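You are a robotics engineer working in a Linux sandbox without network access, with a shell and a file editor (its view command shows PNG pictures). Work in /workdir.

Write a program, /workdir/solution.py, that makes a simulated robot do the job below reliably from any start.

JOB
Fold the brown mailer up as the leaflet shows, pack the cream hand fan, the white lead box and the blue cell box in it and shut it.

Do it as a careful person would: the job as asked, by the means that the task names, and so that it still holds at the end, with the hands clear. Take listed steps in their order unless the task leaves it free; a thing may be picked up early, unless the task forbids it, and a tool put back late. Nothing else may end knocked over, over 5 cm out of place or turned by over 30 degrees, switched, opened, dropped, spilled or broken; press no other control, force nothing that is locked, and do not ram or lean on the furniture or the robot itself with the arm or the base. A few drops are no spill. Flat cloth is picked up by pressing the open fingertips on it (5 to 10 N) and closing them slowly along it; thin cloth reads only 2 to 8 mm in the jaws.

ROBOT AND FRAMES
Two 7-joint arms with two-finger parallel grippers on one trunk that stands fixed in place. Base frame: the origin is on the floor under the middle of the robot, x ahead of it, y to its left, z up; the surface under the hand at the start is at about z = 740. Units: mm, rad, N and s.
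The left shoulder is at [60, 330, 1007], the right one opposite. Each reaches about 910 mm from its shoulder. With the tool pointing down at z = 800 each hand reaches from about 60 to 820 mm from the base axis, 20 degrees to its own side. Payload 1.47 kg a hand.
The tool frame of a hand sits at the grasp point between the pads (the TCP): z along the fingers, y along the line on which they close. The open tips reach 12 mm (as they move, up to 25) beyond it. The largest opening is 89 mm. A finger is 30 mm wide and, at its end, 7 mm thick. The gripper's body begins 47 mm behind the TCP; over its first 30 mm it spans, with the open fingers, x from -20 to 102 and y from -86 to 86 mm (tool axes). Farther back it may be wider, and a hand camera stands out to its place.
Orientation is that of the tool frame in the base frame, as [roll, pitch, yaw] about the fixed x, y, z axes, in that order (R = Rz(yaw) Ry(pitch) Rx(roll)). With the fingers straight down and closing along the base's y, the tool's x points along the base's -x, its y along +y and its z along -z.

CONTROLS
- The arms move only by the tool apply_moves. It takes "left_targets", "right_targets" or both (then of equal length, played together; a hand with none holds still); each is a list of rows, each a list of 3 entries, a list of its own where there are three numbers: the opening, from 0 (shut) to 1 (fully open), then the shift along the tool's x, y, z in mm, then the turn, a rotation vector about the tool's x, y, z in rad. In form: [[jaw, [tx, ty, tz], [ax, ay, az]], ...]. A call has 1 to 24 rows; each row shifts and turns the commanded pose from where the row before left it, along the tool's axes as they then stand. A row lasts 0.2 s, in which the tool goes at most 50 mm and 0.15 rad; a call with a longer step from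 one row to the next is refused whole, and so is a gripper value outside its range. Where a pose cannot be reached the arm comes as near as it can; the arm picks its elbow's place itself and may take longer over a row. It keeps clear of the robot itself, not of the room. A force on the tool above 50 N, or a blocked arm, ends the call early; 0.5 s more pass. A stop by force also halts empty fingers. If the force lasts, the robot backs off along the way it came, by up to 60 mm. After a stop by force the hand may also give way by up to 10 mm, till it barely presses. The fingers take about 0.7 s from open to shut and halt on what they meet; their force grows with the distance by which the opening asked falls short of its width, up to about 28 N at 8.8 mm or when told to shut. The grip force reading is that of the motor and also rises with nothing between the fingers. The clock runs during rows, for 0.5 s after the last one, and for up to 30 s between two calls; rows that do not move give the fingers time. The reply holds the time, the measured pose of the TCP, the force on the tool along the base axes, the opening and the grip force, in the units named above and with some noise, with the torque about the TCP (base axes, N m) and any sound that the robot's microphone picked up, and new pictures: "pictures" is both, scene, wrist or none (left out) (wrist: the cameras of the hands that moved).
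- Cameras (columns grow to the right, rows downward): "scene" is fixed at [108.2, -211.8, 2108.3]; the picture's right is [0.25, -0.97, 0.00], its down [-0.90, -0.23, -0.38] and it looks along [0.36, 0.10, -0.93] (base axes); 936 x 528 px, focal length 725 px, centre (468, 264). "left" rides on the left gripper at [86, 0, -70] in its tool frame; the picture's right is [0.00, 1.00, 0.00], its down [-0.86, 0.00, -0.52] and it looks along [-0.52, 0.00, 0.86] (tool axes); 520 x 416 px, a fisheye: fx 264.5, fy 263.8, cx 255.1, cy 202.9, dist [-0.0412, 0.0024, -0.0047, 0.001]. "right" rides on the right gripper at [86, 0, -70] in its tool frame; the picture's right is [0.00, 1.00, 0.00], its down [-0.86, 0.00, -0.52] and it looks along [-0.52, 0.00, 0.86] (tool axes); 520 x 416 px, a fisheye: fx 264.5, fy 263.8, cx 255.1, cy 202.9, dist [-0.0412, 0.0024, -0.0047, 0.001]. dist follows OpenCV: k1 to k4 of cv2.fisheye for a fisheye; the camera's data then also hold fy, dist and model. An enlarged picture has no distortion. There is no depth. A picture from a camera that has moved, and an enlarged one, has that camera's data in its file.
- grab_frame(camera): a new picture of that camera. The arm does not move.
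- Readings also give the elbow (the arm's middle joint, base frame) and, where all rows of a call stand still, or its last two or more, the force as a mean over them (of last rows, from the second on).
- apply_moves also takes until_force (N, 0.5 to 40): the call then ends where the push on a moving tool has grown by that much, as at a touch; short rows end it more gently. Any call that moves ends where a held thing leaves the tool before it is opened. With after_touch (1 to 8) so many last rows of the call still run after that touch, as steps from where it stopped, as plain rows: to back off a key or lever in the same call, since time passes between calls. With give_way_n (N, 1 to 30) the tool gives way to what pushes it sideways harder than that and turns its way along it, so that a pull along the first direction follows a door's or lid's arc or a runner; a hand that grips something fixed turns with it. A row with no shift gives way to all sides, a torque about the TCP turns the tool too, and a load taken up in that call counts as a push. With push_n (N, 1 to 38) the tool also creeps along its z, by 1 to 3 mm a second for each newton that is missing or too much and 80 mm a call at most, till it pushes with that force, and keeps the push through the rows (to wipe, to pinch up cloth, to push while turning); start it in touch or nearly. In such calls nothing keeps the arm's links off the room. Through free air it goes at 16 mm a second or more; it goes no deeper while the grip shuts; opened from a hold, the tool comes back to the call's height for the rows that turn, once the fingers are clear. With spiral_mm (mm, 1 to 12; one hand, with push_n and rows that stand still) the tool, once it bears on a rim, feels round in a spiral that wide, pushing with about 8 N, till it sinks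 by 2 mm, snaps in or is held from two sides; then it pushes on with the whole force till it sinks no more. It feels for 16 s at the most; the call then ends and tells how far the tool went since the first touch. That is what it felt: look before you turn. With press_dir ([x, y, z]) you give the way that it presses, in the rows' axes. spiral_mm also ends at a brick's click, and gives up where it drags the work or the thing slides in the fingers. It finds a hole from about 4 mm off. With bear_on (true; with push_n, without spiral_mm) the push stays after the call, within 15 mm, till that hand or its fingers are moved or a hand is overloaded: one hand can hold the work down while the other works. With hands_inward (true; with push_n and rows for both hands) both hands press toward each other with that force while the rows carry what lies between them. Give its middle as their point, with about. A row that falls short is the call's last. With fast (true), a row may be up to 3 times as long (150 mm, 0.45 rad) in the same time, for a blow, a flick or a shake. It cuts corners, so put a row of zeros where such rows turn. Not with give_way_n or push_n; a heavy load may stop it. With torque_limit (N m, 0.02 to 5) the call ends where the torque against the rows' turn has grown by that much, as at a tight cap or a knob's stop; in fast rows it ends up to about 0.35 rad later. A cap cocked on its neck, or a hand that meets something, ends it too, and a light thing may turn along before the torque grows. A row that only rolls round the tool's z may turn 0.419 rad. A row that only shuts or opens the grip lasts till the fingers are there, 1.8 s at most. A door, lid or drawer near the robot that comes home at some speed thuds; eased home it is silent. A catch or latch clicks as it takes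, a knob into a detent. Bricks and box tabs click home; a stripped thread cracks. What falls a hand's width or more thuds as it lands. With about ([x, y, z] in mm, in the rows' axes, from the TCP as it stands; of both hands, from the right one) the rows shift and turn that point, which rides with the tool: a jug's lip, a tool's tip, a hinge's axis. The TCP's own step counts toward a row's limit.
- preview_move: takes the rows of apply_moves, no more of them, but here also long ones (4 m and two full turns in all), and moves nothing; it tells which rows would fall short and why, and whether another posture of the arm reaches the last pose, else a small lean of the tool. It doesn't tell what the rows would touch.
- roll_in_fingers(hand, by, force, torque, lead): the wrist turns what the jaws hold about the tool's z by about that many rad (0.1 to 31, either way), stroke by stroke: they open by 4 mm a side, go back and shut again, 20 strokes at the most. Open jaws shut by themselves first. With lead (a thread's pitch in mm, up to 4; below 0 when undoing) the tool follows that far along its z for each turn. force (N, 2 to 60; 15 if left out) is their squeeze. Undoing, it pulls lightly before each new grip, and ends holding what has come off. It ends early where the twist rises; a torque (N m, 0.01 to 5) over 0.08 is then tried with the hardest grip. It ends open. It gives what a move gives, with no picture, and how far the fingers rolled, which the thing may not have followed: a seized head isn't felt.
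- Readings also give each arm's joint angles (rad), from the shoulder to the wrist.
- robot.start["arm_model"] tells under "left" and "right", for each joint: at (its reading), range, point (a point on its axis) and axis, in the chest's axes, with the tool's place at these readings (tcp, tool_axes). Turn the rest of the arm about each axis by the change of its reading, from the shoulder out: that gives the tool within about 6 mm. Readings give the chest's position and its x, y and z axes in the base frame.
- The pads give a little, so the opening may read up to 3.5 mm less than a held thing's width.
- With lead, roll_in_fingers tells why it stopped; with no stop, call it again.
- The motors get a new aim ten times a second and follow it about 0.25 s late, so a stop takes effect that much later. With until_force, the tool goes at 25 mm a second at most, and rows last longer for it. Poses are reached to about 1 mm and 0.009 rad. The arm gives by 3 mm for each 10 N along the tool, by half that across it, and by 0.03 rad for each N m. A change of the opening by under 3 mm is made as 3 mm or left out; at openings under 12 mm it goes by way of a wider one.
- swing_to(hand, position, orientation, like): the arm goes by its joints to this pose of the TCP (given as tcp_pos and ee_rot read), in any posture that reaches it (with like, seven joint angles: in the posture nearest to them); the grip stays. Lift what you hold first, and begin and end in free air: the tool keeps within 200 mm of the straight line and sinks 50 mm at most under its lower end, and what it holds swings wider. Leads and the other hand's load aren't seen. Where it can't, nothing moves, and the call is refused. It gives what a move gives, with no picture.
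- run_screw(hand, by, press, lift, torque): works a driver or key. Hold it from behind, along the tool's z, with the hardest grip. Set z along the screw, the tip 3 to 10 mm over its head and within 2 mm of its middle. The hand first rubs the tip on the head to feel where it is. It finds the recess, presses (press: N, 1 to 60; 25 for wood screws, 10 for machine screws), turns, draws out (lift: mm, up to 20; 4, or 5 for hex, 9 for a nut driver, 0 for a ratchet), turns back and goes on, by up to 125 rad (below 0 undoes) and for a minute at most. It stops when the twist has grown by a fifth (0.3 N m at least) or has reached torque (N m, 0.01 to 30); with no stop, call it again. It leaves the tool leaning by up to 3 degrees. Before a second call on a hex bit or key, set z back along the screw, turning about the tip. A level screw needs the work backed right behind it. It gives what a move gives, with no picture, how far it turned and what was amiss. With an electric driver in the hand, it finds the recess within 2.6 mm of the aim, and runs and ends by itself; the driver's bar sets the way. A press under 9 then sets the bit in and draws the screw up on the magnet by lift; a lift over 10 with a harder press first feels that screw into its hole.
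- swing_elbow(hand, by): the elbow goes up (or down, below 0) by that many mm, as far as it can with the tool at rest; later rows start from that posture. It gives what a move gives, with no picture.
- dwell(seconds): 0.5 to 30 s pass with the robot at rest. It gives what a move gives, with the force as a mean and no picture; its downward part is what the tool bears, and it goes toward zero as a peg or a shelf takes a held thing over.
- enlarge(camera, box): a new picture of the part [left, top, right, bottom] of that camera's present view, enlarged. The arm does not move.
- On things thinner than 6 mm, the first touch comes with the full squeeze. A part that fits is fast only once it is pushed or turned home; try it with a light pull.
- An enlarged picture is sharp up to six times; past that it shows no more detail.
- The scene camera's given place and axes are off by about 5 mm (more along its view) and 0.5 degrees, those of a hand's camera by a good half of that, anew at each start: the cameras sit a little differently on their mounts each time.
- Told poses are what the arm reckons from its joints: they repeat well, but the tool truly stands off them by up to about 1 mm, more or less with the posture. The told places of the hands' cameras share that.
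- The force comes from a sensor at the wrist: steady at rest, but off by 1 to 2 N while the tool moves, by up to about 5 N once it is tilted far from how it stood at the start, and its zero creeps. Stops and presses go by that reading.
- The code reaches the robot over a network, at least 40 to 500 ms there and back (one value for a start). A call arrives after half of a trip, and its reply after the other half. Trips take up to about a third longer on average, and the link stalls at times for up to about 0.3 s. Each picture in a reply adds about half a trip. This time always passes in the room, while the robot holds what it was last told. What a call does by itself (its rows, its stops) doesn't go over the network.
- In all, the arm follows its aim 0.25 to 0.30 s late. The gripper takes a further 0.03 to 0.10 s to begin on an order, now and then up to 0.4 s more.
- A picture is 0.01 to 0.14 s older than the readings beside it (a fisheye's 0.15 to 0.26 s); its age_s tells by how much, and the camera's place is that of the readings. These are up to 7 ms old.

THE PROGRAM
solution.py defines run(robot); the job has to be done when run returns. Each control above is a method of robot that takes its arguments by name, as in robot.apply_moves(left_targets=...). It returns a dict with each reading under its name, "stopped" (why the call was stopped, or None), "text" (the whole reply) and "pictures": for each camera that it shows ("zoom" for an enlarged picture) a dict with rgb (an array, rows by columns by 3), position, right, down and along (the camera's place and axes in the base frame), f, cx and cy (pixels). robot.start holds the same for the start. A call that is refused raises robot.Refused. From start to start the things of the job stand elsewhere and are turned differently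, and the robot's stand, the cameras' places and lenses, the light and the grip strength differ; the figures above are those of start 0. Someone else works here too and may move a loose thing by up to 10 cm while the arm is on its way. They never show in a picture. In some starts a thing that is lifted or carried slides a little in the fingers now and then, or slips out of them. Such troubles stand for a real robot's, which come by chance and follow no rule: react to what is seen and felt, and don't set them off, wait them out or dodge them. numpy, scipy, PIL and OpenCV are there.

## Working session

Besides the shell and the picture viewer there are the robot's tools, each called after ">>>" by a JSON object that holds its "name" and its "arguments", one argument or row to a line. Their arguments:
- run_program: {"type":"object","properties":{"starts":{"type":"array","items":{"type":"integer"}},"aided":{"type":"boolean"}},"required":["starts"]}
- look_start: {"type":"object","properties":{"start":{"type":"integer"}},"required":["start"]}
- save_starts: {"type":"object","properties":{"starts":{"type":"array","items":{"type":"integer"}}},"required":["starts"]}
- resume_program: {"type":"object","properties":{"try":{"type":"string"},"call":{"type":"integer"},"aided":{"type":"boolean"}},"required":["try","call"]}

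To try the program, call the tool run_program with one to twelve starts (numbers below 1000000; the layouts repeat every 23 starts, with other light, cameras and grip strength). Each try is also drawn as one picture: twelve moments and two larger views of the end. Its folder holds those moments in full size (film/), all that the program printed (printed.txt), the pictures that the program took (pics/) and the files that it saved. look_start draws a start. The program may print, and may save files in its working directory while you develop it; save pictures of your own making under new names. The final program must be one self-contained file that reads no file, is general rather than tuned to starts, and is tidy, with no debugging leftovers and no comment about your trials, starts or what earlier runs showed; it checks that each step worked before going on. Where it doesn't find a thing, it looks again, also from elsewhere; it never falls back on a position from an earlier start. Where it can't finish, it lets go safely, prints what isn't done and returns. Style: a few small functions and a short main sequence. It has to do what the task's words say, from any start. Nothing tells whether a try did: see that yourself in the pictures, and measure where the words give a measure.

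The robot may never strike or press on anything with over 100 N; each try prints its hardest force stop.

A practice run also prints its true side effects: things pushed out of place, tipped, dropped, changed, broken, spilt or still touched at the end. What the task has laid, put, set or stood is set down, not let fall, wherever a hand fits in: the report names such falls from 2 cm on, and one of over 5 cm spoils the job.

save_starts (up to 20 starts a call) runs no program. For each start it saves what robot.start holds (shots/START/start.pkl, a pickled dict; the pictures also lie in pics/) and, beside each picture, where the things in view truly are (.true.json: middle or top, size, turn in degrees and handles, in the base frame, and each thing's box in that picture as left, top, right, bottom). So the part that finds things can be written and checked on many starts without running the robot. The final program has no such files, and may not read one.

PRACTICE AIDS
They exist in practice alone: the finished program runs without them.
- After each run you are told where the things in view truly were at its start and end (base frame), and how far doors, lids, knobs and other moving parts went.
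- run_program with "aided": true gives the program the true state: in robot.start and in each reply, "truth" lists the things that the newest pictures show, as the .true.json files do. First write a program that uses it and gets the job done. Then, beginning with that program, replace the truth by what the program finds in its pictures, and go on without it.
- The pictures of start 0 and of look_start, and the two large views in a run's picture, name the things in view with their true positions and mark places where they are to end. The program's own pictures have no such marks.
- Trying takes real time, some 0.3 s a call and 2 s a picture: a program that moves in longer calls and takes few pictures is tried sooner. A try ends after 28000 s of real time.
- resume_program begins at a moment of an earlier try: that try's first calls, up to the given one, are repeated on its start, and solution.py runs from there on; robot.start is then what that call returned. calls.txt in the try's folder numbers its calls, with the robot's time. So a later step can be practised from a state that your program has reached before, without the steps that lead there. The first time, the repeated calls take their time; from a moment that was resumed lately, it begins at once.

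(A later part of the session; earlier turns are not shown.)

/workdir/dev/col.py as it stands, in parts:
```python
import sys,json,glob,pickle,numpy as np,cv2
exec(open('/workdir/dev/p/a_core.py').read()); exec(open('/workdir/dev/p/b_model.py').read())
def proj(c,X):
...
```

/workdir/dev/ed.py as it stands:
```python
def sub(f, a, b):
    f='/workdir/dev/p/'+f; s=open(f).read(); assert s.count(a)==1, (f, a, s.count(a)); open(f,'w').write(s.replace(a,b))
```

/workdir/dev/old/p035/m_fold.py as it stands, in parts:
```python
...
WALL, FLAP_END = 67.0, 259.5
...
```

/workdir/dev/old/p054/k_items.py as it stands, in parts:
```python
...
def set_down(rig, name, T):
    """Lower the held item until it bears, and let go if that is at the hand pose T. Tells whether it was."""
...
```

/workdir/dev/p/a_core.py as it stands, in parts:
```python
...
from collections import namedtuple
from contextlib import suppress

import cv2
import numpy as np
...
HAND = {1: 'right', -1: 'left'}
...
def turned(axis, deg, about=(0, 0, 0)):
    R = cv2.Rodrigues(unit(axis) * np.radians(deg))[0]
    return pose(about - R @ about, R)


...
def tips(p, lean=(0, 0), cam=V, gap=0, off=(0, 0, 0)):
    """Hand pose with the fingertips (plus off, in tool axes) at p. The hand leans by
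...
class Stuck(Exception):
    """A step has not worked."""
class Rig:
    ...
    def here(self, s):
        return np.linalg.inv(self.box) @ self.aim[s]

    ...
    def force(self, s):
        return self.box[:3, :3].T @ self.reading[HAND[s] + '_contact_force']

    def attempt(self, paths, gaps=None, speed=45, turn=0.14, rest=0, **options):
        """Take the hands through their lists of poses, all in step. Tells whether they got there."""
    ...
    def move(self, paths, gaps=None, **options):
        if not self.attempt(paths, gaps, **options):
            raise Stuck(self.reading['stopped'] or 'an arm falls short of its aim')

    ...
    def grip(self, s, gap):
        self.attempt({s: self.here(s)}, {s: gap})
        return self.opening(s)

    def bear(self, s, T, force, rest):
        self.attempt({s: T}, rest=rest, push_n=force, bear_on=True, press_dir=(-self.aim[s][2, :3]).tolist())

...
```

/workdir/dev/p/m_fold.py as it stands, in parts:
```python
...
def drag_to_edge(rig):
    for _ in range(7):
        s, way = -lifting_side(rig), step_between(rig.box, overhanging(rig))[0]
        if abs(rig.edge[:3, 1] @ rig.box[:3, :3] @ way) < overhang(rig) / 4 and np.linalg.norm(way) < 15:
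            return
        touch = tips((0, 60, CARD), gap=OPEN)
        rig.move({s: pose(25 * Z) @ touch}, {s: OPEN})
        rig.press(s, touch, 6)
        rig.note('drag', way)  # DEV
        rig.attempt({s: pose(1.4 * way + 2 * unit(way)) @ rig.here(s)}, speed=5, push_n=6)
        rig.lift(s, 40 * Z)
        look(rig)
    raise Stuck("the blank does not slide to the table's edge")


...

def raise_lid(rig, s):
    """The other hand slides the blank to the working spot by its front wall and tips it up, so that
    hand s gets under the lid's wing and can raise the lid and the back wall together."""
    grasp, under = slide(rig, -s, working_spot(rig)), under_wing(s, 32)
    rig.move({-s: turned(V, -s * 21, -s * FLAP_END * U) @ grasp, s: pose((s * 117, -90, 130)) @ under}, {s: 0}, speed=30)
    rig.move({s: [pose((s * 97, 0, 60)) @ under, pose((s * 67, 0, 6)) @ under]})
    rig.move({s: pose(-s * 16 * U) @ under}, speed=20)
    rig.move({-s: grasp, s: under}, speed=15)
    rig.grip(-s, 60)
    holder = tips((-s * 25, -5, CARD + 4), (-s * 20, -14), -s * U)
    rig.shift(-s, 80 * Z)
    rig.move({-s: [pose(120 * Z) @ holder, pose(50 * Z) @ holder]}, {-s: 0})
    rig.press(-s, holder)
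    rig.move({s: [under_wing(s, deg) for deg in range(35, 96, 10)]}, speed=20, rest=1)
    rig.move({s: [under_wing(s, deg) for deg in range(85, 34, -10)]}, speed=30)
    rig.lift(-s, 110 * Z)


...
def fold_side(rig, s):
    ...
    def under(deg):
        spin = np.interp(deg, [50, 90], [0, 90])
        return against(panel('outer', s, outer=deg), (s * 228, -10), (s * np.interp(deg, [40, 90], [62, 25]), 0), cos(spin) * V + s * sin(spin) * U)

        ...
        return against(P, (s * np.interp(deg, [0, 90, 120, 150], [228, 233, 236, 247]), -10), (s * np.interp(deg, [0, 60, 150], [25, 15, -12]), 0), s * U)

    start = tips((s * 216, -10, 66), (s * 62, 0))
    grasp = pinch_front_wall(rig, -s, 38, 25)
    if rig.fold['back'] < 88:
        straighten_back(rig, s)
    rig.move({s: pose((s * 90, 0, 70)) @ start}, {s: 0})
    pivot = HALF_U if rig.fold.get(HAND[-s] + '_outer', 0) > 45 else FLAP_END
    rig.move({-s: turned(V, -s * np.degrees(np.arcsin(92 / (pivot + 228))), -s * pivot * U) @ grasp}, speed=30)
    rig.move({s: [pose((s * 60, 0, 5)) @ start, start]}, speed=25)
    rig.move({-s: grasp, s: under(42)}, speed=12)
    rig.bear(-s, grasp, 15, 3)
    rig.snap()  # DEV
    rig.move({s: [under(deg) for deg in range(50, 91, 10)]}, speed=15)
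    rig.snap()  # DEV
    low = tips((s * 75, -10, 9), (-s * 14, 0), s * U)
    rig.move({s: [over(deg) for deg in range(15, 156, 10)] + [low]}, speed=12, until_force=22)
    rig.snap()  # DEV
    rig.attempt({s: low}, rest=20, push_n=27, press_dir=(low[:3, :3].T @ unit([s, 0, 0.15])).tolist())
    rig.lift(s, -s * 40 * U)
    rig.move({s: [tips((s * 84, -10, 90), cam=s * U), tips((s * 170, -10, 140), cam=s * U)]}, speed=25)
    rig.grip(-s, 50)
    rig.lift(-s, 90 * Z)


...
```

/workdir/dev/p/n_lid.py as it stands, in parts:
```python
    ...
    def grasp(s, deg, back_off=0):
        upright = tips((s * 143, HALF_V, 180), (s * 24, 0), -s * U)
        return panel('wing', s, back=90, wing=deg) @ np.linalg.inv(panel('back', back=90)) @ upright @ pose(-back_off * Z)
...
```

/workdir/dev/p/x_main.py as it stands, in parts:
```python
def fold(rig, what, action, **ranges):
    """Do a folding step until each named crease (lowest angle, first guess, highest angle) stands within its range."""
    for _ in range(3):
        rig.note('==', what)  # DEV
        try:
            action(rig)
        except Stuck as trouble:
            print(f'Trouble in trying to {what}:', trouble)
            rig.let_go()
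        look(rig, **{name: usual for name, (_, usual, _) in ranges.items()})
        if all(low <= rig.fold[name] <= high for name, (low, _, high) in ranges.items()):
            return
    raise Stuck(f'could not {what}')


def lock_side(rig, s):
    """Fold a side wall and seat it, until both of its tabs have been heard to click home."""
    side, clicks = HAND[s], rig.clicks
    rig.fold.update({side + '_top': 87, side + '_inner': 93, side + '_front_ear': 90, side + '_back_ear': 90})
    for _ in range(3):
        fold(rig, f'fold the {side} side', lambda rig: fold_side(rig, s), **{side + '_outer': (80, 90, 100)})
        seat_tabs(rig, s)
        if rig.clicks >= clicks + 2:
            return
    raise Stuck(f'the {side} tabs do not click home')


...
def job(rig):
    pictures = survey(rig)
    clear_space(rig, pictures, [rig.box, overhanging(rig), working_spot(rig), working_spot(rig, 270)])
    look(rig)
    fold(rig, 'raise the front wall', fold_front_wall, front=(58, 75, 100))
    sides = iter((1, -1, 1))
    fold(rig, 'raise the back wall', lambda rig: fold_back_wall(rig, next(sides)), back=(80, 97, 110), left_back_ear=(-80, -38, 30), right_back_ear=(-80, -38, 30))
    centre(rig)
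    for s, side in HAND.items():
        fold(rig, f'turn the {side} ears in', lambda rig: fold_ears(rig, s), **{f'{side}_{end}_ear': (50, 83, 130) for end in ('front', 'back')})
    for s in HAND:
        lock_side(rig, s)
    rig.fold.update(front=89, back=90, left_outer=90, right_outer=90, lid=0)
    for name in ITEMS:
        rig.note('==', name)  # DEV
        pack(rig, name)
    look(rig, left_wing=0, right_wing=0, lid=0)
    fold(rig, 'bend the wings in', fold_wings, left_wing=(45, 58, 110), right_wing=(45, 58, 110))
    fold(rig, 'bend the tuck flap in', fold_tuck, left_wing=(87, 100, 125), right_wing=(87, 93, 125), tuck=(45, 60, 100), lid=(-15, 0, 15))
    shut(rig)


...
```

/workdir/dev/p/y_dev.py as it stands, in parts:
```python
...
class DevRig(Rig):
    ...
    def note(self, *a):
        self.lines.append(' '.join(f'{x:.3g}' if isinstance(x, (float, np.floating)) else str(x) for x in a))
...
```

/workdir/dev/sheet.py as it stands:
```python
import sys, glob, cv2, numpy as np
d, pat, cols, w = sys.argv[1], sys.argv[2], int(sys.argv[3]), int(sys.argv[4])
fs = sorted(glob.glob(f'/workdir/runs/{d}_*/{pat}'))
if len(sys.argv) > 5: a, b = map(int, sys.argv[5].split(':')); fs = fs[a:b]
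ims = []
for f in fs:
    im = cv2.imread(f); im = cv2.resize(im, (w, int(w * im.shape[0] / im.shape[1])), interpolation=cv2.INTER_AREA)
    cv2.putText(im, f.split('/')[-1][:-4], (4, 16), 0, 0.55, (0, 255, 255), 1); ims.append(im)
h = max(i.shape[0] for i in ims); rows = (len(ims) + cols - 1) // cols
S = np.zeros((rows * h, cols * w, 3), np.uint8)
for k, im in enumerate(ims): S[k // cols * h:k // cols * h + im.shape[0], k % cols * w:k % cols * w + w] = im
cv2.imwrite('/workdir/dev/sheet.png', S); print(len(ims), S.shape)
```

```bash
cd /workdir; dev/cut 079_start47 "== fold the right side" "xxx" 36 175; echo; dev/cut 079_start53 "== fold the right side" "xxx" 22 175
```

```text
== fold the right side
155 t322 pinch_front_wall:737 l[-41 -90 108] F[0 0 0] g70
156 t323 pinch_front_wall:738 l[-42 -76  48] F[0 0 0] g70
157 t325 pinch_front_wall:739 l[-39 -77  43] F[0 0 1] g3
158 t328 straighten_back:835 r[ 60 125 100] F[0 0 0] g0
159 t329 straighten_back:836 r[ 60  99 109] F[-1  0  0] g0
160 t331 straighten_back:837 r[229 127  98] F[0 0 0] g0
161 t333 fold_side:854 r[305 -11 137] F[0 0 0] g0
162 t334 fold_side:856 l[-51 -77  83] F[0 1 0] g4
163 t336 fold_side:857 r[215 -10  66] F[ 0 -1  0] g0
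164 t337 fold_side:858 l[-39 -71  52] F[-9 -3 29] g3 r[204 -11  70] F[0 0 0] g0
165 t338 fold_side:859 l[-39 -73  52] F[-4  0 14] g3
   snap d=[-0.2  2.9 -0.6] t0 bw=84 fw=90 lbe=82 lfe=80 rbe=85 rfe=80
166 t342 fold_side:861 r[132 -10 112] F[0 0 0] g0
   snap d=[ 0.8  3.  -0.6] t0 bw=84 fw=90 lbe=82 lfe=80 rbe=85 rfe=80
167 t349 fold_side:864 r[ 75 -10   9] F[0 0 0] g0
   snap d=[ 0.8  3.  -0.6] t0 bw=84 fw=89 lbe=82 lfe=80 rbe=85 rfe=80
168 t354 fold_side:866 r[153 -10  22] F[0 0 1] g0
169 t356 fold_side:867 r[114 -11  21] F[0 0 1] g0
170 t359 fold_side:868 r[170 -10 140] F[0 0 1] g0
171 t360 fold_side:869 l[-40 -77  49] F[0 0 0] g50
172 t361 fold_side:870 l[-39 -75 138] F[0 0 0] g50
LOOK [455.6  -5.7 -90.8] moved [ 4.5  3.6 -0.4] miss 0.057 seen 0.99 l=0 f=74 b=84 ro=-18 | true d=[-3.7 -0.7 -0.2] t0 lbe=82 lfe=80 rbe=85 rfe=63
LOOK [455.8  -5.3 -90.8] moved [ 4.1  3.7 -0.4] miss 0.074 seen 0.99 l=0 f=74 b=84 ro=-10 | true d=[-3.3 -0.8 -0.2] t0 lbe=82 lfe=80 rbe=85 rfe=63
LOOK [455.6  -5.6 -90.8] moved [ 4.4  3.6 -0.4] miss 0.063 seen 0.99 l=1 f=74 b=84 ro=-10 | true d=[-3.6 -0.7 -0.2] t0 lbe=82 lfe=80 rbe=85 rfe=63
LOOK [455.7  -5.2 -90.8] moved [ 4.   3.7 -0.4] miss 0.073 seen 0.99 l=-0 f=74 b=84 ro=-9 | true d=[-3.2 -0.8 -0.2] t0 lbe=82 lfe=80 rbe=85 rfe=63
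LOOK [455.6  -6.4 -90.9] moved [ 5.2  3.5 -0.5] miss 0.057 seen 0.96 l=-1 f=75 b=85 ro=-19 | true d=[-4.4 -0.6 -0.1] t0 lbe=82 lfe=80 rbe=85 rfe=63
LOOK [455.5  -5.5 -90.9] moved [ 4.3  3.5 -0.4] miss 0.063 seen 0.96 l=-1 f=75 b=85 ro=-12 | true d=[-3.5 -0.6 -0.1] t0 lbe=82 lfe=80 rbe=85 rfe=63
LOOK [455.4  -6.3 -90.9] moved [ 5.1  3.4 -0.5] miss 0.066 seen 0.96 l=-1 f=75 b=85 ro=-20 | true d=[-4.3 -0.5 -0.1] t0 lbe=82 lfe=80 rbe=85 rfe=63
LOOK [455.6  -5.4 -90.9] moved [ 4.2  3.6 -0.4] miss 0.063 seen 0.96 l=-1 f=75 b=85 ro=-12 | true d=[-3.4 -0.6 -0.1] t0 lbe=82 lfe=80 rbe=85 rfe=63
LOOK [455.7  -6.3 -90.9] moved [ 5.1  3.7 -0.4] miss 0.057 seen 0.99 l=0 f=74 b=84 ro=-9 | true d=[-4.3 -0.8 -0.1] t0 lbe=82 lfe=80 rbe=85 rfe=63
LOOK [455.7  -5.5 -90.9] moved [ 4.2  3.7 -0.5] miss 0.075 seen 0.99 l=-0 f=74 b=84 ro=-10 | true d=[-3.4 -0.7 -0.1] t0 lbe=82 lfe=80 rbe=85 rfe=63
LOOK [455.7  -5.7 -90.8] moved [ 4.4  3.7 -0.4] miss 0.063 seen 0.99 l=1 f=74 b=84 ro=-8 | true d=[-3.6 -0.8 -0.2] t0 lbe=82 lfe=80 rbe=85 rfe=63
LOOK [455.8  -5.4 -90.9] moved [ 4.2  3.8 -0.4] miss 0.074 seen 0.99 l=-1 f=74 b=85 ro=-8 | true d=[-3.4 -0.9 -0.1] t0 lbe=82 lfe=80 rbe=85 rfe=63
== fold the right side
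186 t410 pinch_front_wall:737 l[-40 -92 107] F[0 0 0] g70

== fold the right side
147 t313 pinch_front_wall:737 l[-41 -89 107] F[1 1 0] g70
148 t314 pinch_front_wall:738 l[-42 -75  47] F[0 1 0] g70
149 t316 pinch_front_wall:739 l[-40 -75  42] F[0 1 0] g3
150 t320 straighten_back:835 r[ 61 125  99] F[0 0 0] g0
151 t321 straighten_back:836 r[ 61  99 108] F[0 0 0] g0
152 t323 straighten_back:837 r[232 127  97] F[1 0 0] g0
153 t324 fold_side:854 r[306 -11 136] F[0 0 0] g0
154 t326 fold_side:856 l[-51 -75  83] F[0 1 0] g3
155 t327 fold_side:857 r[218 -11  65] F[3 1 0] g0
156 t329 fold_side:858 l[-39 -75  43] F[0 1 2] g3 r[206 -11  69] F[ 1  0 -1] g0
157 t330 fold_side:859 l[-39 -74  42] F[-2 -3 17] g3
   snap d=[-0.3  2.8  0.3] t0 bw=88 fw=91 lbe=82 lfe=81 rbe=88 rfe=87 riw=6 row=39 rwt=7
158 t335 fold_side:861 r[134 -11 111] F[1 1 0] g0
   snap d=[-0.3  2.8  0.3] t0 bw=88 fw=91 lbe=82 lfe=81 rbe=89 rfe=90 riw=4 row=86 rwt=5
159 t342 fold_side:864 r[ 75 -11   8] F[-2  0  0] g0
   snap d=[-0.3  2.8  0.3] t0 bw=88 fw=91 lbe=82 lfe=81 rbe=90 rfe=90 riw=61 row=90 rwt=99
160 t347 fold_side:866 r[112 -15  18] F[-26  -5  -3] g0
161 t348 fold_side:867 r[ 91 -10  15] F[0 0 0] g0
162 t351 fold_side:868 r[169  -9 141] F[0 0 0] g0
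163 t352 fold_side:869 l[-41 -75  35] F[0 1 0] g50
164 t353 fold_side:870 l[-40 -76 126] F[0 1 0] g50
```

```bash
cd /workdir; for r in 47 52 62; do grep -E "fold_side:85[6-9]|Trouble|!! st" runs/079_start$r/log.txt | cut -c1-150; echo; done; grep -E "^(155|156|157|158|159|160|161|162|163|164) " runs/079_start47/calls.txt | head -3;  grep -E "fold_side:85[68]" runs/071_*/log.txt | cut -c1-130 | head -26
```

```text
21 t52 carry:593 l[-390    1    8] F[0 0 0] g36 !! stopped in row 6 (left hand): the force on the tool changed by asked.; the commanded pose 
30 t68 carry:593 r[376 258  14] F[0 0 0] g30 !! stopped in row 6 (right hand): the force on the tool changed by asked.; the commanded pose
39 t85 carry:593 r[386  66  12] F[0 0 0] g22 !! stopped in row 6 (right hand): the force on the tool changed by asked.; the commanded pose
64 t124 fold_front_wall:725 r[  97 -100    3] F[0 0 0] g89 !! stopped in row 4 (right hand): the force on the tool changed by asked.; the commanded po
162 t334 fold_side:856 l[-51 -77  83] F[0 1 0] g4
163 t336 fold_side:857 r[215 -10  66] F[ 0 -1  0] g0
164 t337 fold_side:858 l[-39 -71  52] F[-9 -3 29] g3 r[204 -11  70] F[0 0 0] g0
165 t338 fold_side:859 l[-39 -73  52] F[-4  0 14] g3
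193 t424 fold_side:856 l[-50 -78  83] F[0 0 1] g3
194 t425 fold_side:857 r[216 -11  65] F[ 0 -1  0] g0
195 t427 fold_side:858 l[-38 -75  44] F[-2  0  6] g3 r[205 -11  69] F[ 0 -1 -1] g0
196 t428 fold_side:859 l[-37 -75  42] F[ 0 -1 14] g3
221 t502 fold_side:856 l[-51 -77  82] F[0 0 0] g3
222 t504 fold_side:857 r[216 -10  66] F[-1  0  0] g0
223 t505 fold_side:858 l[-38 -76  42] F[-2  0  2] g3 r[205 -10  69] F[ 1 -1 -1] g0
224 t507 fold_side:859 l[-38 -76  41] F[-2 -3 14] g3

21 t55 carry:593 l[-368  157    9] F[0 0 0] g36 !! stopped in row 6 (left hand): the force on the tool changed by asked.; the commanded pose 
30 t72 carry:593 r[329   5  13] F[0 0 0] g22 !! stopped in row 6 (right hand): the force on the tool changed by asked.; the commanded pose
44 t95 fold_front_wall:725 l[-97 -99   4] F[0 0 0] g89 !! stopped in row 5 (left hand): the force on the tool changed by asked.; the commanded pose 
133 t297 fold_side:856 l[-51 -76  82] F[0 0 0] g4
134 t300 fold_side:857 r[215 -11  66] F[0 0 0] g0
135 t301 fold_side:858 l[-39 -71  51] F[-5 -2 19] g3 r[205 -11  70] F[0 0 0] g0
136 t302 fold_side:859 l[-39 -71  51] F[-5 -1 14] g3
164 t386 fold_side:856 l[-50 -76  83] F[0 0 0] g0 !! stopped in row 2 (left hand): the held thing left the tool; the commanded pose is now the 
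184 t444 fold_side:856 l[-50 -76  83] F[0 0 0] g3
185 t446 fold_side:857 r[216 -10  66] F[0 0 0] g0
186 t447 fold_side:858 l[-38 -74  45] F[-1  0  5] g4 r[206 -10  69] F[ 1  0 -2] g0
187 t449 fold_side:859 l[-36 -73  42] F[ 1  0 12] g3

19 t57 carry:590 l[-313   71   38] F[0 0 0] g0 !! stopped in row 4 (left hand): the held thing left the tool; the commanded pose is now the 
28 t74 carry:593 l[-311   70    8] F[0 0 0] g36 !! stopped in row 6 (left hand): the force on the tool changed by asked.; the commanded pose 
37 t93 carry:593 r[405 184  11] F[0 0 1] g30 !! stopped in row 6 (right hand): the force on the tool changed by asked.; the commanded pose
44 t108 carry:590 r[436  80  43] F[0 0 0] g0 !! stopped in row 3 (right hand): the held thing left the tool; the commanded pose is now the
53 t126 carry:593 r[437  79  12] F[1 0 0] g22 !! stopped in row 6 (right hand): the force on the tool changed by asked.; the commanded pose
67 t154 fold_front_wall:725 r[  98 -100    5] F[ 1  0 -1] g89 !! stopped in row 5 (right hand): the force on the tool changed by asked.; the commanded
154 t370 fold_side:856 l[-49 -77  84] F[0 0 0] g3
155 t372 fold_side:857 r[218 -10  66] F[3 0 0] g0
156 t374 fold_side:858 l[-37 -76  44] F[0 0 3] g3 r[206 -11  68] F[ 1 -1 -1] g0
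157 t376 fold_side:859 l[-37 -75  44] F[-3 -4 16] g3
171 t418 seat_tabs:877 r[113 -10  71] F[ 1 -1  1] g0 !! stopped in row 8 (right hand): the force on the tool changed by asked.; the commanded pose !! 
177 t429 fold_side:856 r[ 53 -77  61] F[ 0 -1  0] g3
178 t431 fold_side:857 l[-216  -11   65] F[0 0 0] g0
179 t433 fold_side:858 l[-205  -11   69] F[0 0 0] g0 r[ 41 -70  54] F[11 -3 28] g3
180 t435 fold_side:859 r[ 40 -71  54] F[ 7  1 16] g3
197 t482 fold_side:856 r[ 52 -77  61] F[ 0 -1  2] g3
198 t484 fold_side:857 l[-216  -10   65] F[-1  0  0] g0
199 t486 fold_side:858 l[-206   -9   68] F[-2  0 -1] g0 r[ 38 -74  44] F[3 0 4] g3
200 t487 fold_side:859 r[ 37 -74  42] F[ 0 -2 13] g3
217 t534 fold_side:856 r[ 52 -77  62] F[ 0 -1  0] g3
218 t536 fold_side:857 l[-217   -9   66] F[-1  0  0] g0
219 t538 fold_side:858 l[-206   -9   69] F[-2  0  0] g0 r[ 38 -76  42] F[2 0 1] g3
220 t540 fold_side:859 r[ 37 -76  42] F[ 5 -5 16] g3

155 321.9 s apply_moves
156 323.3 s apply_moves
157 324.9 s apply_moves
runs/071_start24/log.txt:163 t351 fold_side:856 r[217  -9  67] F[2 0 0] g0
runs/071_start24/log.txt:165 t354 fold_side:858 l[-39 -75  43] F[-4 -3 15] g3
runs/071_start24/log.txt:186 t403 fold_side:856 l[-217   -9   66] F[0 1 0] g0
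runs/071_start24/log.txt:188 t406 fold_side:858 r[ 39 -76  41] F[ 3 -3 14] g3
runs/071_start25/log.txt:134 t289 fold_side:856 r[217  -9  66] F[2 0 1] g0
runs/071_start25/log.txt:136 t292 fold_side:858 l[-39 -76  43] F[-3 -3 15] g3
runs/071_start25/log.txt:157 t341 fold_side:856 l[-216   -9   65] F[ 0 -1  3] g0
runs/071_start25/log.txt:159 t344 fold_side:858 r[ 38 -75  41] F[ 2 -3 13] g3
runs/071_start27/log.txt:164 t348 fold_side:856 r[217  -8  67] F[4 0 1] g0
runs/071_start27/log.txt:166 t351 fold_side:858 l[-37 -75  44] F[-4 -3 15] g3
runs/071_start27/log.txt:187 t400 fold_side:856 l[-216  -12   67] F[-1  1  1] g0
runs/071_start27/log.txt:189 t403 fold_side:858 r[ 38 -76  41] F[ 3 -3 14] g3
runs/071_start29/log.txt:134 t316 fold_side:856 r[218 -10  66] F[2 1 1] g0
runs/071_start29/log.txt:136 t320 fold_side:858 l[-38 -76  42] F[-3 -2 15] g3
runs/071_start29/log.txt:157 t374 fold_side:856 l[-216   -9   67] F[-1  1 -1] g0
runs/071_start29/log.txt:159 t377 fold_side:858 r[ 38 -77  41] F[ 2 -4 15] g3
runs/071_start31/log.txt:136 t291 fold_side:856 r[218 -10  66] F[4 1 0] g0
runs/071_start31/log.txt:138 t294 fold_side:858 l[-37 -75  43] F[-1 -2 14] g3
runs/071_start31/log.txt:159 t343 fold_side:856 l[-216   -8   65] F[0 0 0] g0
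runs/071_start31/log.txt:161 t345 fold_side:858 r[ 38 -77  42] F[ 2 -4 16] g3
runs/071_start38/log.txt:135 t291 fold_side:856 r[221  -7  67] F[5 3 1] g0
runs/071_start38/log.txt:137 t294 fold_side:858 l[-39 -75  43] F[-7 -4 14] g3
runs/071_start38/log.txt:158 t345 fold_side:856 l[-215  -10   66] F[0 0 0] g0
runs/071_start38/log.txt:160 t348 fold_side:858 r[ 38 -75  42] F[ 2 -3 13] g3
```

```bash
cd /workdir; grep -A400 -m1 "== fold the right side" runs/079_start47/log.txt | grep -E "snap|fold_side:8(5[6-9]|6[146])|==" | tail -24 | cut -c1-150; echo; grep -A400 -m1 "== fold the left side" runs/079_start62/log.txt | grep -E "snap|==" | cut -c1-150; ls runs/079_start47/pics/*zoom.png | wc -l; python3 dev/sheet.py 079_start47 "pics/*zoom.png" 3 600 0:9
```

```text
   snap d=[ 0.8  3.  -0.6] t0 bw=84 fw=89 lbe=82 lfe=80 rbe=85 rfe=80
168 t354 fold_side:866 r[153 -10  22] F[0 0 1] g0
== fold the right side
193 t424 fold_side:856 l[-50 -78  83] F[0 0 1] g3
194 t425 fold_side:857 r[216 -11  65] F[ 0 -1  0] g0
195 t427 fold_side:858 l[-38 -75  44] F[-2  0  6] g3 r[205 -11  69] F[ 0 -1 -1] g0
196 t428 fold_side:859 l[-37 -75  42] F[ 0 -1 14] g3
   snap d=[-4.4  3.2 -0.1] t0 bw=87 fw=88 lbe=82 lfe=80 rbe=85 rfe=64 riw=12 row=8 rwt=53
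197 t432 fold_side:861 r[132 -11 111] F[0 0 0] g0
   snap d=[-4.4  2.2 -0.1] t0 bw=87 fw=90 lbe=82 lfe=80 rbe=85 rfe=64 rwt=28
198 t439 fold_side:864 r[ 75 -11   9] F[0 0 0] g0
   snap d=[-4.4  2.2 -0.1] t0 bw=87 fw=90 lbe=82 lfe=80 rbe=85 rfe=64 rwt=28
199 t444 fold_side:866 r[154 -11  21] F[-1  0  0] g0
== fold the right side
221 t502 fold_side:856 l[-51 -77  82] F[0 0 0] g3
222 t504 fold_side:857 r[216 -10  66] F[-1  0  0] g0
223 t505 fold_side:858 l[-38 -76  42] F[-2  0  2] g3 r[205 -10  69] F[ 1 -1 -1] g0
224 t507 fold_side:859 l[-38 -76  41] F[-2 -3 14] g3
   snap d=[-4.7  0.5 -0.1] t0 bw=86 fw=89 lbe=82 lfe=80 rbe=84 rfe=63 riw=9 row=6 rwt=60
225 t510 fold_side:861 r[133 -10 111] F[0 0 1] g0
   snap d=[-3.7  1.5 -0.1] t0 bw=86 fw=90 lbe=82 lfe=80 rbe=84 rfe=63 rwt=30
226 t517 fold_side:864 r[ 75 -10   9] F[0 0 1] g0
   snap d=[-3.7  1.5 -0.1] t0 bw=86 fw=90 lbe=82 lfe=80 rbe=84 rfe=63 rwt=30
227 t522 fold_side:866 r[154 -10  21] F[-1  0  1] g0

== fold the left side
   snap d=[-1.8  5.5  0.3] t0 fw=90 lbe=83 lfe=82 rbe=90 rfe=90 riw=90 row=90 rwt=89
   snap d=[-2.8  5.5  0.3] t0 fw=90 lbe=83 lfe=82 rbe=90 rfe=90 riw=90 row=90 rwt=89
   snap d=[-2.8  5.5  0.3] t0 bw=88 fw=89 lbe=83 lfe=82 rbe=90 rfe=90 riw=90 row=90 rwt=89
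== fold the left side
   snap d=[-0.2  3.4  0.3] t0 fw=88 lbe=83 lfe=66 liw=11 low=8 lwt=56 rbe=90 rfe=90 riw=91 row=90 rwt=89
   snap d=[-0.2  4.4  0.3] t0 fw=90 lbe=83 lfe=66 lwt=30 rfe=90 riw=91 row=90 rwt=88
   snap d=[-0.2  4.4  0.3] t0 bw=89 fw=90 lbe=83 lfe=66 lwt=30 rbe=90 rfe=90 riw=91 row=90 rwt=88
== fold the left side
   snap d=[ 1.8  1.5 -0.5] t0 fw=90 lbe=83 lfe=66 liw=8 low=5 lwt=62 rbe=90 rfe=90 riw=91 row=90 rwt=88
   snap d=[ 1.8  1.5 -0.5] t0 fw=90 lbe=83 lfe=66 lwt=31 rfe=90 riw=91 row=90 rwt=88
   snap d=[ 0.8  2.5 -0.5] t0 bw=89 fw=90 lbe=83 lfe=66 lwt=31 rbe=90 rfe=90 riw=91 row=90 rwt=88
9Traceback (most recent call last):
  File "/workdir/dev/sheet.py", line 9, in <module>
    h = max(i.shape[0] for i in ims); rows = (len(ims) + cols - 1) // cols
ValueError: max() iterable argument is empty
```

```bash
cd /workdir; for d in runs/079_* runs/071_*; do awk '/== turn the/{f=1} /== fold the right/{f=0} f&&/LOOK/' $d/log.txt | sed 's/.*miss/miss/; s/| true.*t0/|/' | tr '\n' ';' | cut -c1-260; echo; done; grep -h -E "raise_lid:78[12]" runs/079_*/log.txt | cut -c1-100; grep -h -B3 -A12 "held thing left" runs/079_start62/log.txt | grep -v view_from | cut -c1-150 | head -24
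```

```text
miss 0.014 seen 0.99 l=-2 f=67 b=85 rfe=80 rbe=83 | lfe=-3 rbe=85 rfe=81;miss 0.020 seen 0.99 l=-7 f=67 b=83 lfe=78 lbe=78 | lbe=82 lfe=81 rbe=85 rfe=81;

miss 0.010 seen 0.99 l=-1 f=67 b=85 rfe=81 rbe=78 | lfe=-3 rbe=85 rfe=82;miss 0.009 seen 0.99 l=-1 f=69 b=79 lfe=77 lbe=81 | lbe=83 lfe=81 rbe=85 rfe=82;

miss 0.010 seen 0.99 l=-1 f=67 b=85 rfe=77 rbe=87 | lfe=-3 rbe=89 rfe=81;miss 0.008 seen 0.98 l=-1 f=67 b=80 lfe=88 lbe=73 | lbe=83 lfe=81 rbe=89 rfe=81;

miss 0.010 seen 0.99 l=-1 f=67 b=85 rfe=82 rbe=89 | lfe=-3 rbe=86 rfe=81;miss 0.010 seen 0.99 l=-1 f=68 b=79 lfe=80 lbe=82 | lbe=82 lfe=82 rbe=86 rfe=81;

miss 0.009 seen 0.98 l=-1 f=67 b=85 rfe=83 rbe=83 | lfe=-3 rbe=87 rfe=82;miss 0.008 seen 0.98 l=-1 f=67 b=80 lfe=84 lbe=86 | lbe=84 lfe=83 rbe=86 rfe=82;

miss 0.022 seen 0.99 l=-6 f=63 b=89 rfe=80 rbe=83 | lfe=-4 rbe=82 rfe=82 rlw=8;miss 0.030 seen 0.99 l=-13 f=67 b=86 lfe=81 lbe=82 | lbe=83 lfe=81 rbe=82 rfe=82 rlw=8;

miss 0.018 seen 0.99 l=-7 f=64 b=89 rfe=78 rbe=83 | lfe=-3 rbe=83 rfe=82 rlw=8;miss 0.015 seen 0.99 l=-7 f=67 b=82 lfe=82 lbe=75 | lbe=82 lfe=81 rbe=83 rfe=82 rlw=8;

miss 0.020 seen 0.99 l=-7 f=65 b=89 rfe=76 rbe=85 | rbe=83 rfe=81 rlw=9;miss 0.018 seen 0.99 l=-7 f=67 b=84 lfe=86 lbe=84 | lbe=83 lfe=81 rbe=83 rfe=81 rlw=9;

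miss 0.017 seen 0.99 l=-6 f=66 b=88 rfe=83 rbe=83 | lfe=-4 rbe=83 rfe=82 rlw=9;miss 0.014 seen 0.99 l=-6 f=68 b=82 lfe=84 lbe=84 | lbe=83 lfe=83 rbe=83 rfe=82 rlw=9;

miss 0.067 seen 0.99 l=-29 f=62 b=106 rfe=84 rbe=83 | lfe=-3 rbe=81 rfe=83 rlw=61;miss 0.066 seen 0.99 l=-27 f=62 b=105 rfe=78 rbe=-4 | lfe=-3 rbe=81 rfe=83 rlw=61;miss 0.068 seen 0.99 l=-30 f=62 b=107 rfe=82 rbe=83 | lfe=-3 rbe=81 rfe=83 rlw=61;miss 0.066 see

miss 0.017 seen 0.99 l=-6 f=65 b=88 rfe=78 rbe=83 | rbe=83 rfe=82 rlw=8;miss 0.015 seen 0.99 l=-7 f=68 b=84 lfe=87 lbe=82 | lbe=82 lfe=82 rbe=83 rfe=82 rlw=8;

miss 0.016 seen 0.99 l=-6 f=65 b=88 rfe=77 rbe=76 | rbe=83 rfe=82 rlw=8;miss 0.015 seen 0.99 l=-6 f=68 b=82 lfe=83 lbe=79 | lbe=82 lfe=82 rbe=83 rfe=82 rlw=8;

81 t158 raise_lid:781 r[107 216  69] F[-1  0  0] g0
82 t160 raise_lid:782 l[-63 -74  43] F[-2  0  3] g3 r[124 217  70] F[ 0  0 -1] g0
61 t130 raise_lid:781 r[107 216  70] F[ 0  0 -1] g0
62 t132 raise_lid:782 l[-62 -74  49] F[-8 -4 21] g3 r[124 216  70] F[1 1 0] g0
84 t171 raise_lid:781 r[107 218  70] F[1 0 0] g0
85 t172 raise_lid:782 l[-62 -75  42] F[-1  1  2] g3 r[124 217  70] F[ 2  1 -1] g0
72 t141 raise_lid:781 r[108 217  70] F[-1  0  1] g0
73 t144 raise_lid:782 l[-62 -75  43] F[-1  0  3] g3 r[123 217  69] F[2 1 0] g0
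84 t194 raise_lid:781 r[105 217  69] F[1 1 0] g0
85 t196 raise_lid:782 l[-61 -75  42] F[-3 -1  4] g3 r[122 217  69] F[ 2  1 -1] g0
17 t53 pick:572 l[-288   45   11] F[0 0 0] g62
sight cream hand fan left [560.  361.8 -16.8] 0.127 0.895
18 t55 pick:576 l[-288   45    8] F[0 0 0] g36
19 t57 carry:590 l[-313   71   38] F[0 0 0] g0 !! stopped in row 4 (left hand): the held thing left the tool; the commanded pose is now the 
   moved cream hand fan [-295.3   68.5   21. ] yaw -0.834 tilt 0
20 t59 let_go:194 r[257 -80 371] F[0 0 0] g89
21 t61 let_go:194 l[-313   71  108] F[0 0 0] g0
22 t62 pick:567 l[-289   44  122] F[0 0 0] g62
sight cream hand fan left [571.9 365.6 168.7] 0.531 0.974
sight cream hand fan left [566.6 368.3 -12.2] 0.0142 0.983
23 t64 pick:571 l[-294   48   66] F[0 0 0] g62
24 t67 pick:572 l[-294   48   11] F[0 0 0] g62
sight cream hand fan left [565.8 369.2 -12.6] 0.114 0.896
25 t69 pick:576 l[-294   48    8] F[0 0 0] g36
26 t71 carry:590 l[-311   70   37] F[ 0  0 -1] g36
   moved cream hand fan [-311.1   89.6   50. ] yaw 0.166 tilt 4
--
42 t105 pick:572 r[408  72  14] F[0 0 0] g48
sight blue cell box right [ 417.4 -308.7  -57.4] 0.0581 0.999
43 t107 pick:576 r[408  72  12] F[0 0 1] g22
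44 t108 carry:590 r[436  80  43] F[0 0 0] g0 !! stopped in row 3 (right hand): the held thing left the tool; the commanded pose is now the
   moved blue cell box [427.8  74.   11. ] yaw 39.2 tilt 0
45 t110 let_go:194 l[-310   70  189] F[0 0 0] g43
46 t112 let_go:194 r[437  80 113] F[0 0 0] g0
```

```bash
cd /workdir; grep -l "held thing left" runs/*/log.txt | tr '\n' ' '; echo; grep -h "held thing left" runs/0[4-7]*/log.txt | awk '{print $3}' | sort | uniq -c; grep -h "set down" runs/0[5-7]*/log.txt | awk '{printf "%.0f\n", $3}' | sort -n | uniq -c | tr '\n' ';'; ls -d runs/* | sed 's/.*start//' | sort -n | uniq | tr '\n' ' '
```

```text
runs/056_start10/log.txt runs/056_start13/log.txt runs/056_start4/log.txt runs/056_start6/log.txt runs/056_start7/log.txt runs/056_start9/log.txt runs/061_start34/log.txt runs/061_start39/log.txt runs/062_start34/log.txt runs/071_start27/log.txt runs/071_start30/log.txt runs/071_start31/log.txt runs/071_start38/log.txt runs/072_start30/log.txt runs/073_start30/log.txt runs/074_start30/log.txt runs/075_start30/log.txt runs/076_start30/log.txt runs/077_start30/log.txt runs/078_start30/log.txt runs/079_start52/log.txt runs/079_start62/log.txt 
      1 att:1066
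      1 carry:584
      2 carry:590
      1 fold_front_wall:695
      8 fold_front_wall:705
      9 fold_front_wall:732
      1 fold_side:856
      2 lead_flap_in:938
      3 let_go:181
      1 shut_lid:926
     21 -1;     49 -0;     54 0;     25 1;     16 2;     19 3;     21 4;     13 5;     13 6;      5 7;      1 9;      2 11;0 1 2 3 4 5 6 7 8 9 10 13 15 24 25 27 28 29 30 31 34 35 37 38 39 40 42 43 44 45 47 52 53 59 62 115 116 117 118 119 120 121 122 123 124 125 126 
```

```bash
cd /workdir; python3 - <<'EOF'
import sys; sys.path.insert(0,'dev')
from ed import sub
sub('m_fold.py', """def raise_lid(rig, s):""", """def set_down(rig, s, grasp, finger):
    \"\"\"Hand -s lowers the tipped mailer onto the fingers of hand s. Gives how far its wall has slid in the grip.\"\"\"
    rig.attempt({-s: grasp, s: finger}, speed=4, until_force=12)
    rig.move({s: finger})
    rig.note('slid', rig.here(-s)[2, 3] - grasp[2, 3] + rig.force(-s)[2] / 4)  # DEV
    return rig.here(-s)[2, 3] - grasp[2, 3]


def raise_lid(rig, s):""")
sub('m_fold.py', """    rig.move({-s: grasp, s: under}, speed=15)
""", """    set_down(rig, s, grasp, under)
""")
sub('m_fold.py', "turned(V, -s * 21, -s * FLAP_END * U)", "turned(V, -s * 23, -s * FLAP_END * U)")
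sub('m_fold.py', "np.arcsin(92 / (pivot + 228))", "np.arcsin(112 / (pivot + 228))")
sub('m_fold.py', """    rig.move({-s: grasp, s: under(42)}, speed=12)
    rig.bear(-s, grasp, 15, 3)
""", """    if set_down(rig, s, grasp, under(42)) * (pivot + 228) / (pivot - 38) > 24:
        raise Stuck('the mailer has slid in the fingers')
    rig.bear(-s, rig.here(-s), 15, 3)
""")
sub('m_fold.py', """    low = tips((s * 75, -10, 9), (-s * 14, 0), s * U)
""", """    rig.fold.update({f'{HAND[s]}_{name}': deg for name, deg in dict(top=87, inner=93, front_ear=90, back_ear=90).items()})
    low = tips((s * 75, -10, 9), (-s * 14, 0), s * U)
""")
sub('x_main.py', """    rig.fold.update({side + '_top': 87, side + '_inner': 93, side + '_front_ear': 90, side + '_back_ear': 90})
""", "")
sub('x_main.py', """    for _ in range(3):
        rig.note('==', what)""", """    for _ in range(7):
        rig.note('==', what)""")
sub('x_main.py', "sides = iter((1, -1, 1))", "sides = cycle(HAND)")
sub('x_main.py', "(50, 83, 130)", "(66, 83, 130)")
sub('a_core.py', "from contextlib import suppress\n", "from contextlib import suppress\nfrom itertools import cycle\n")
EOF
dev/rp
```

```text
REPLAY = None
```

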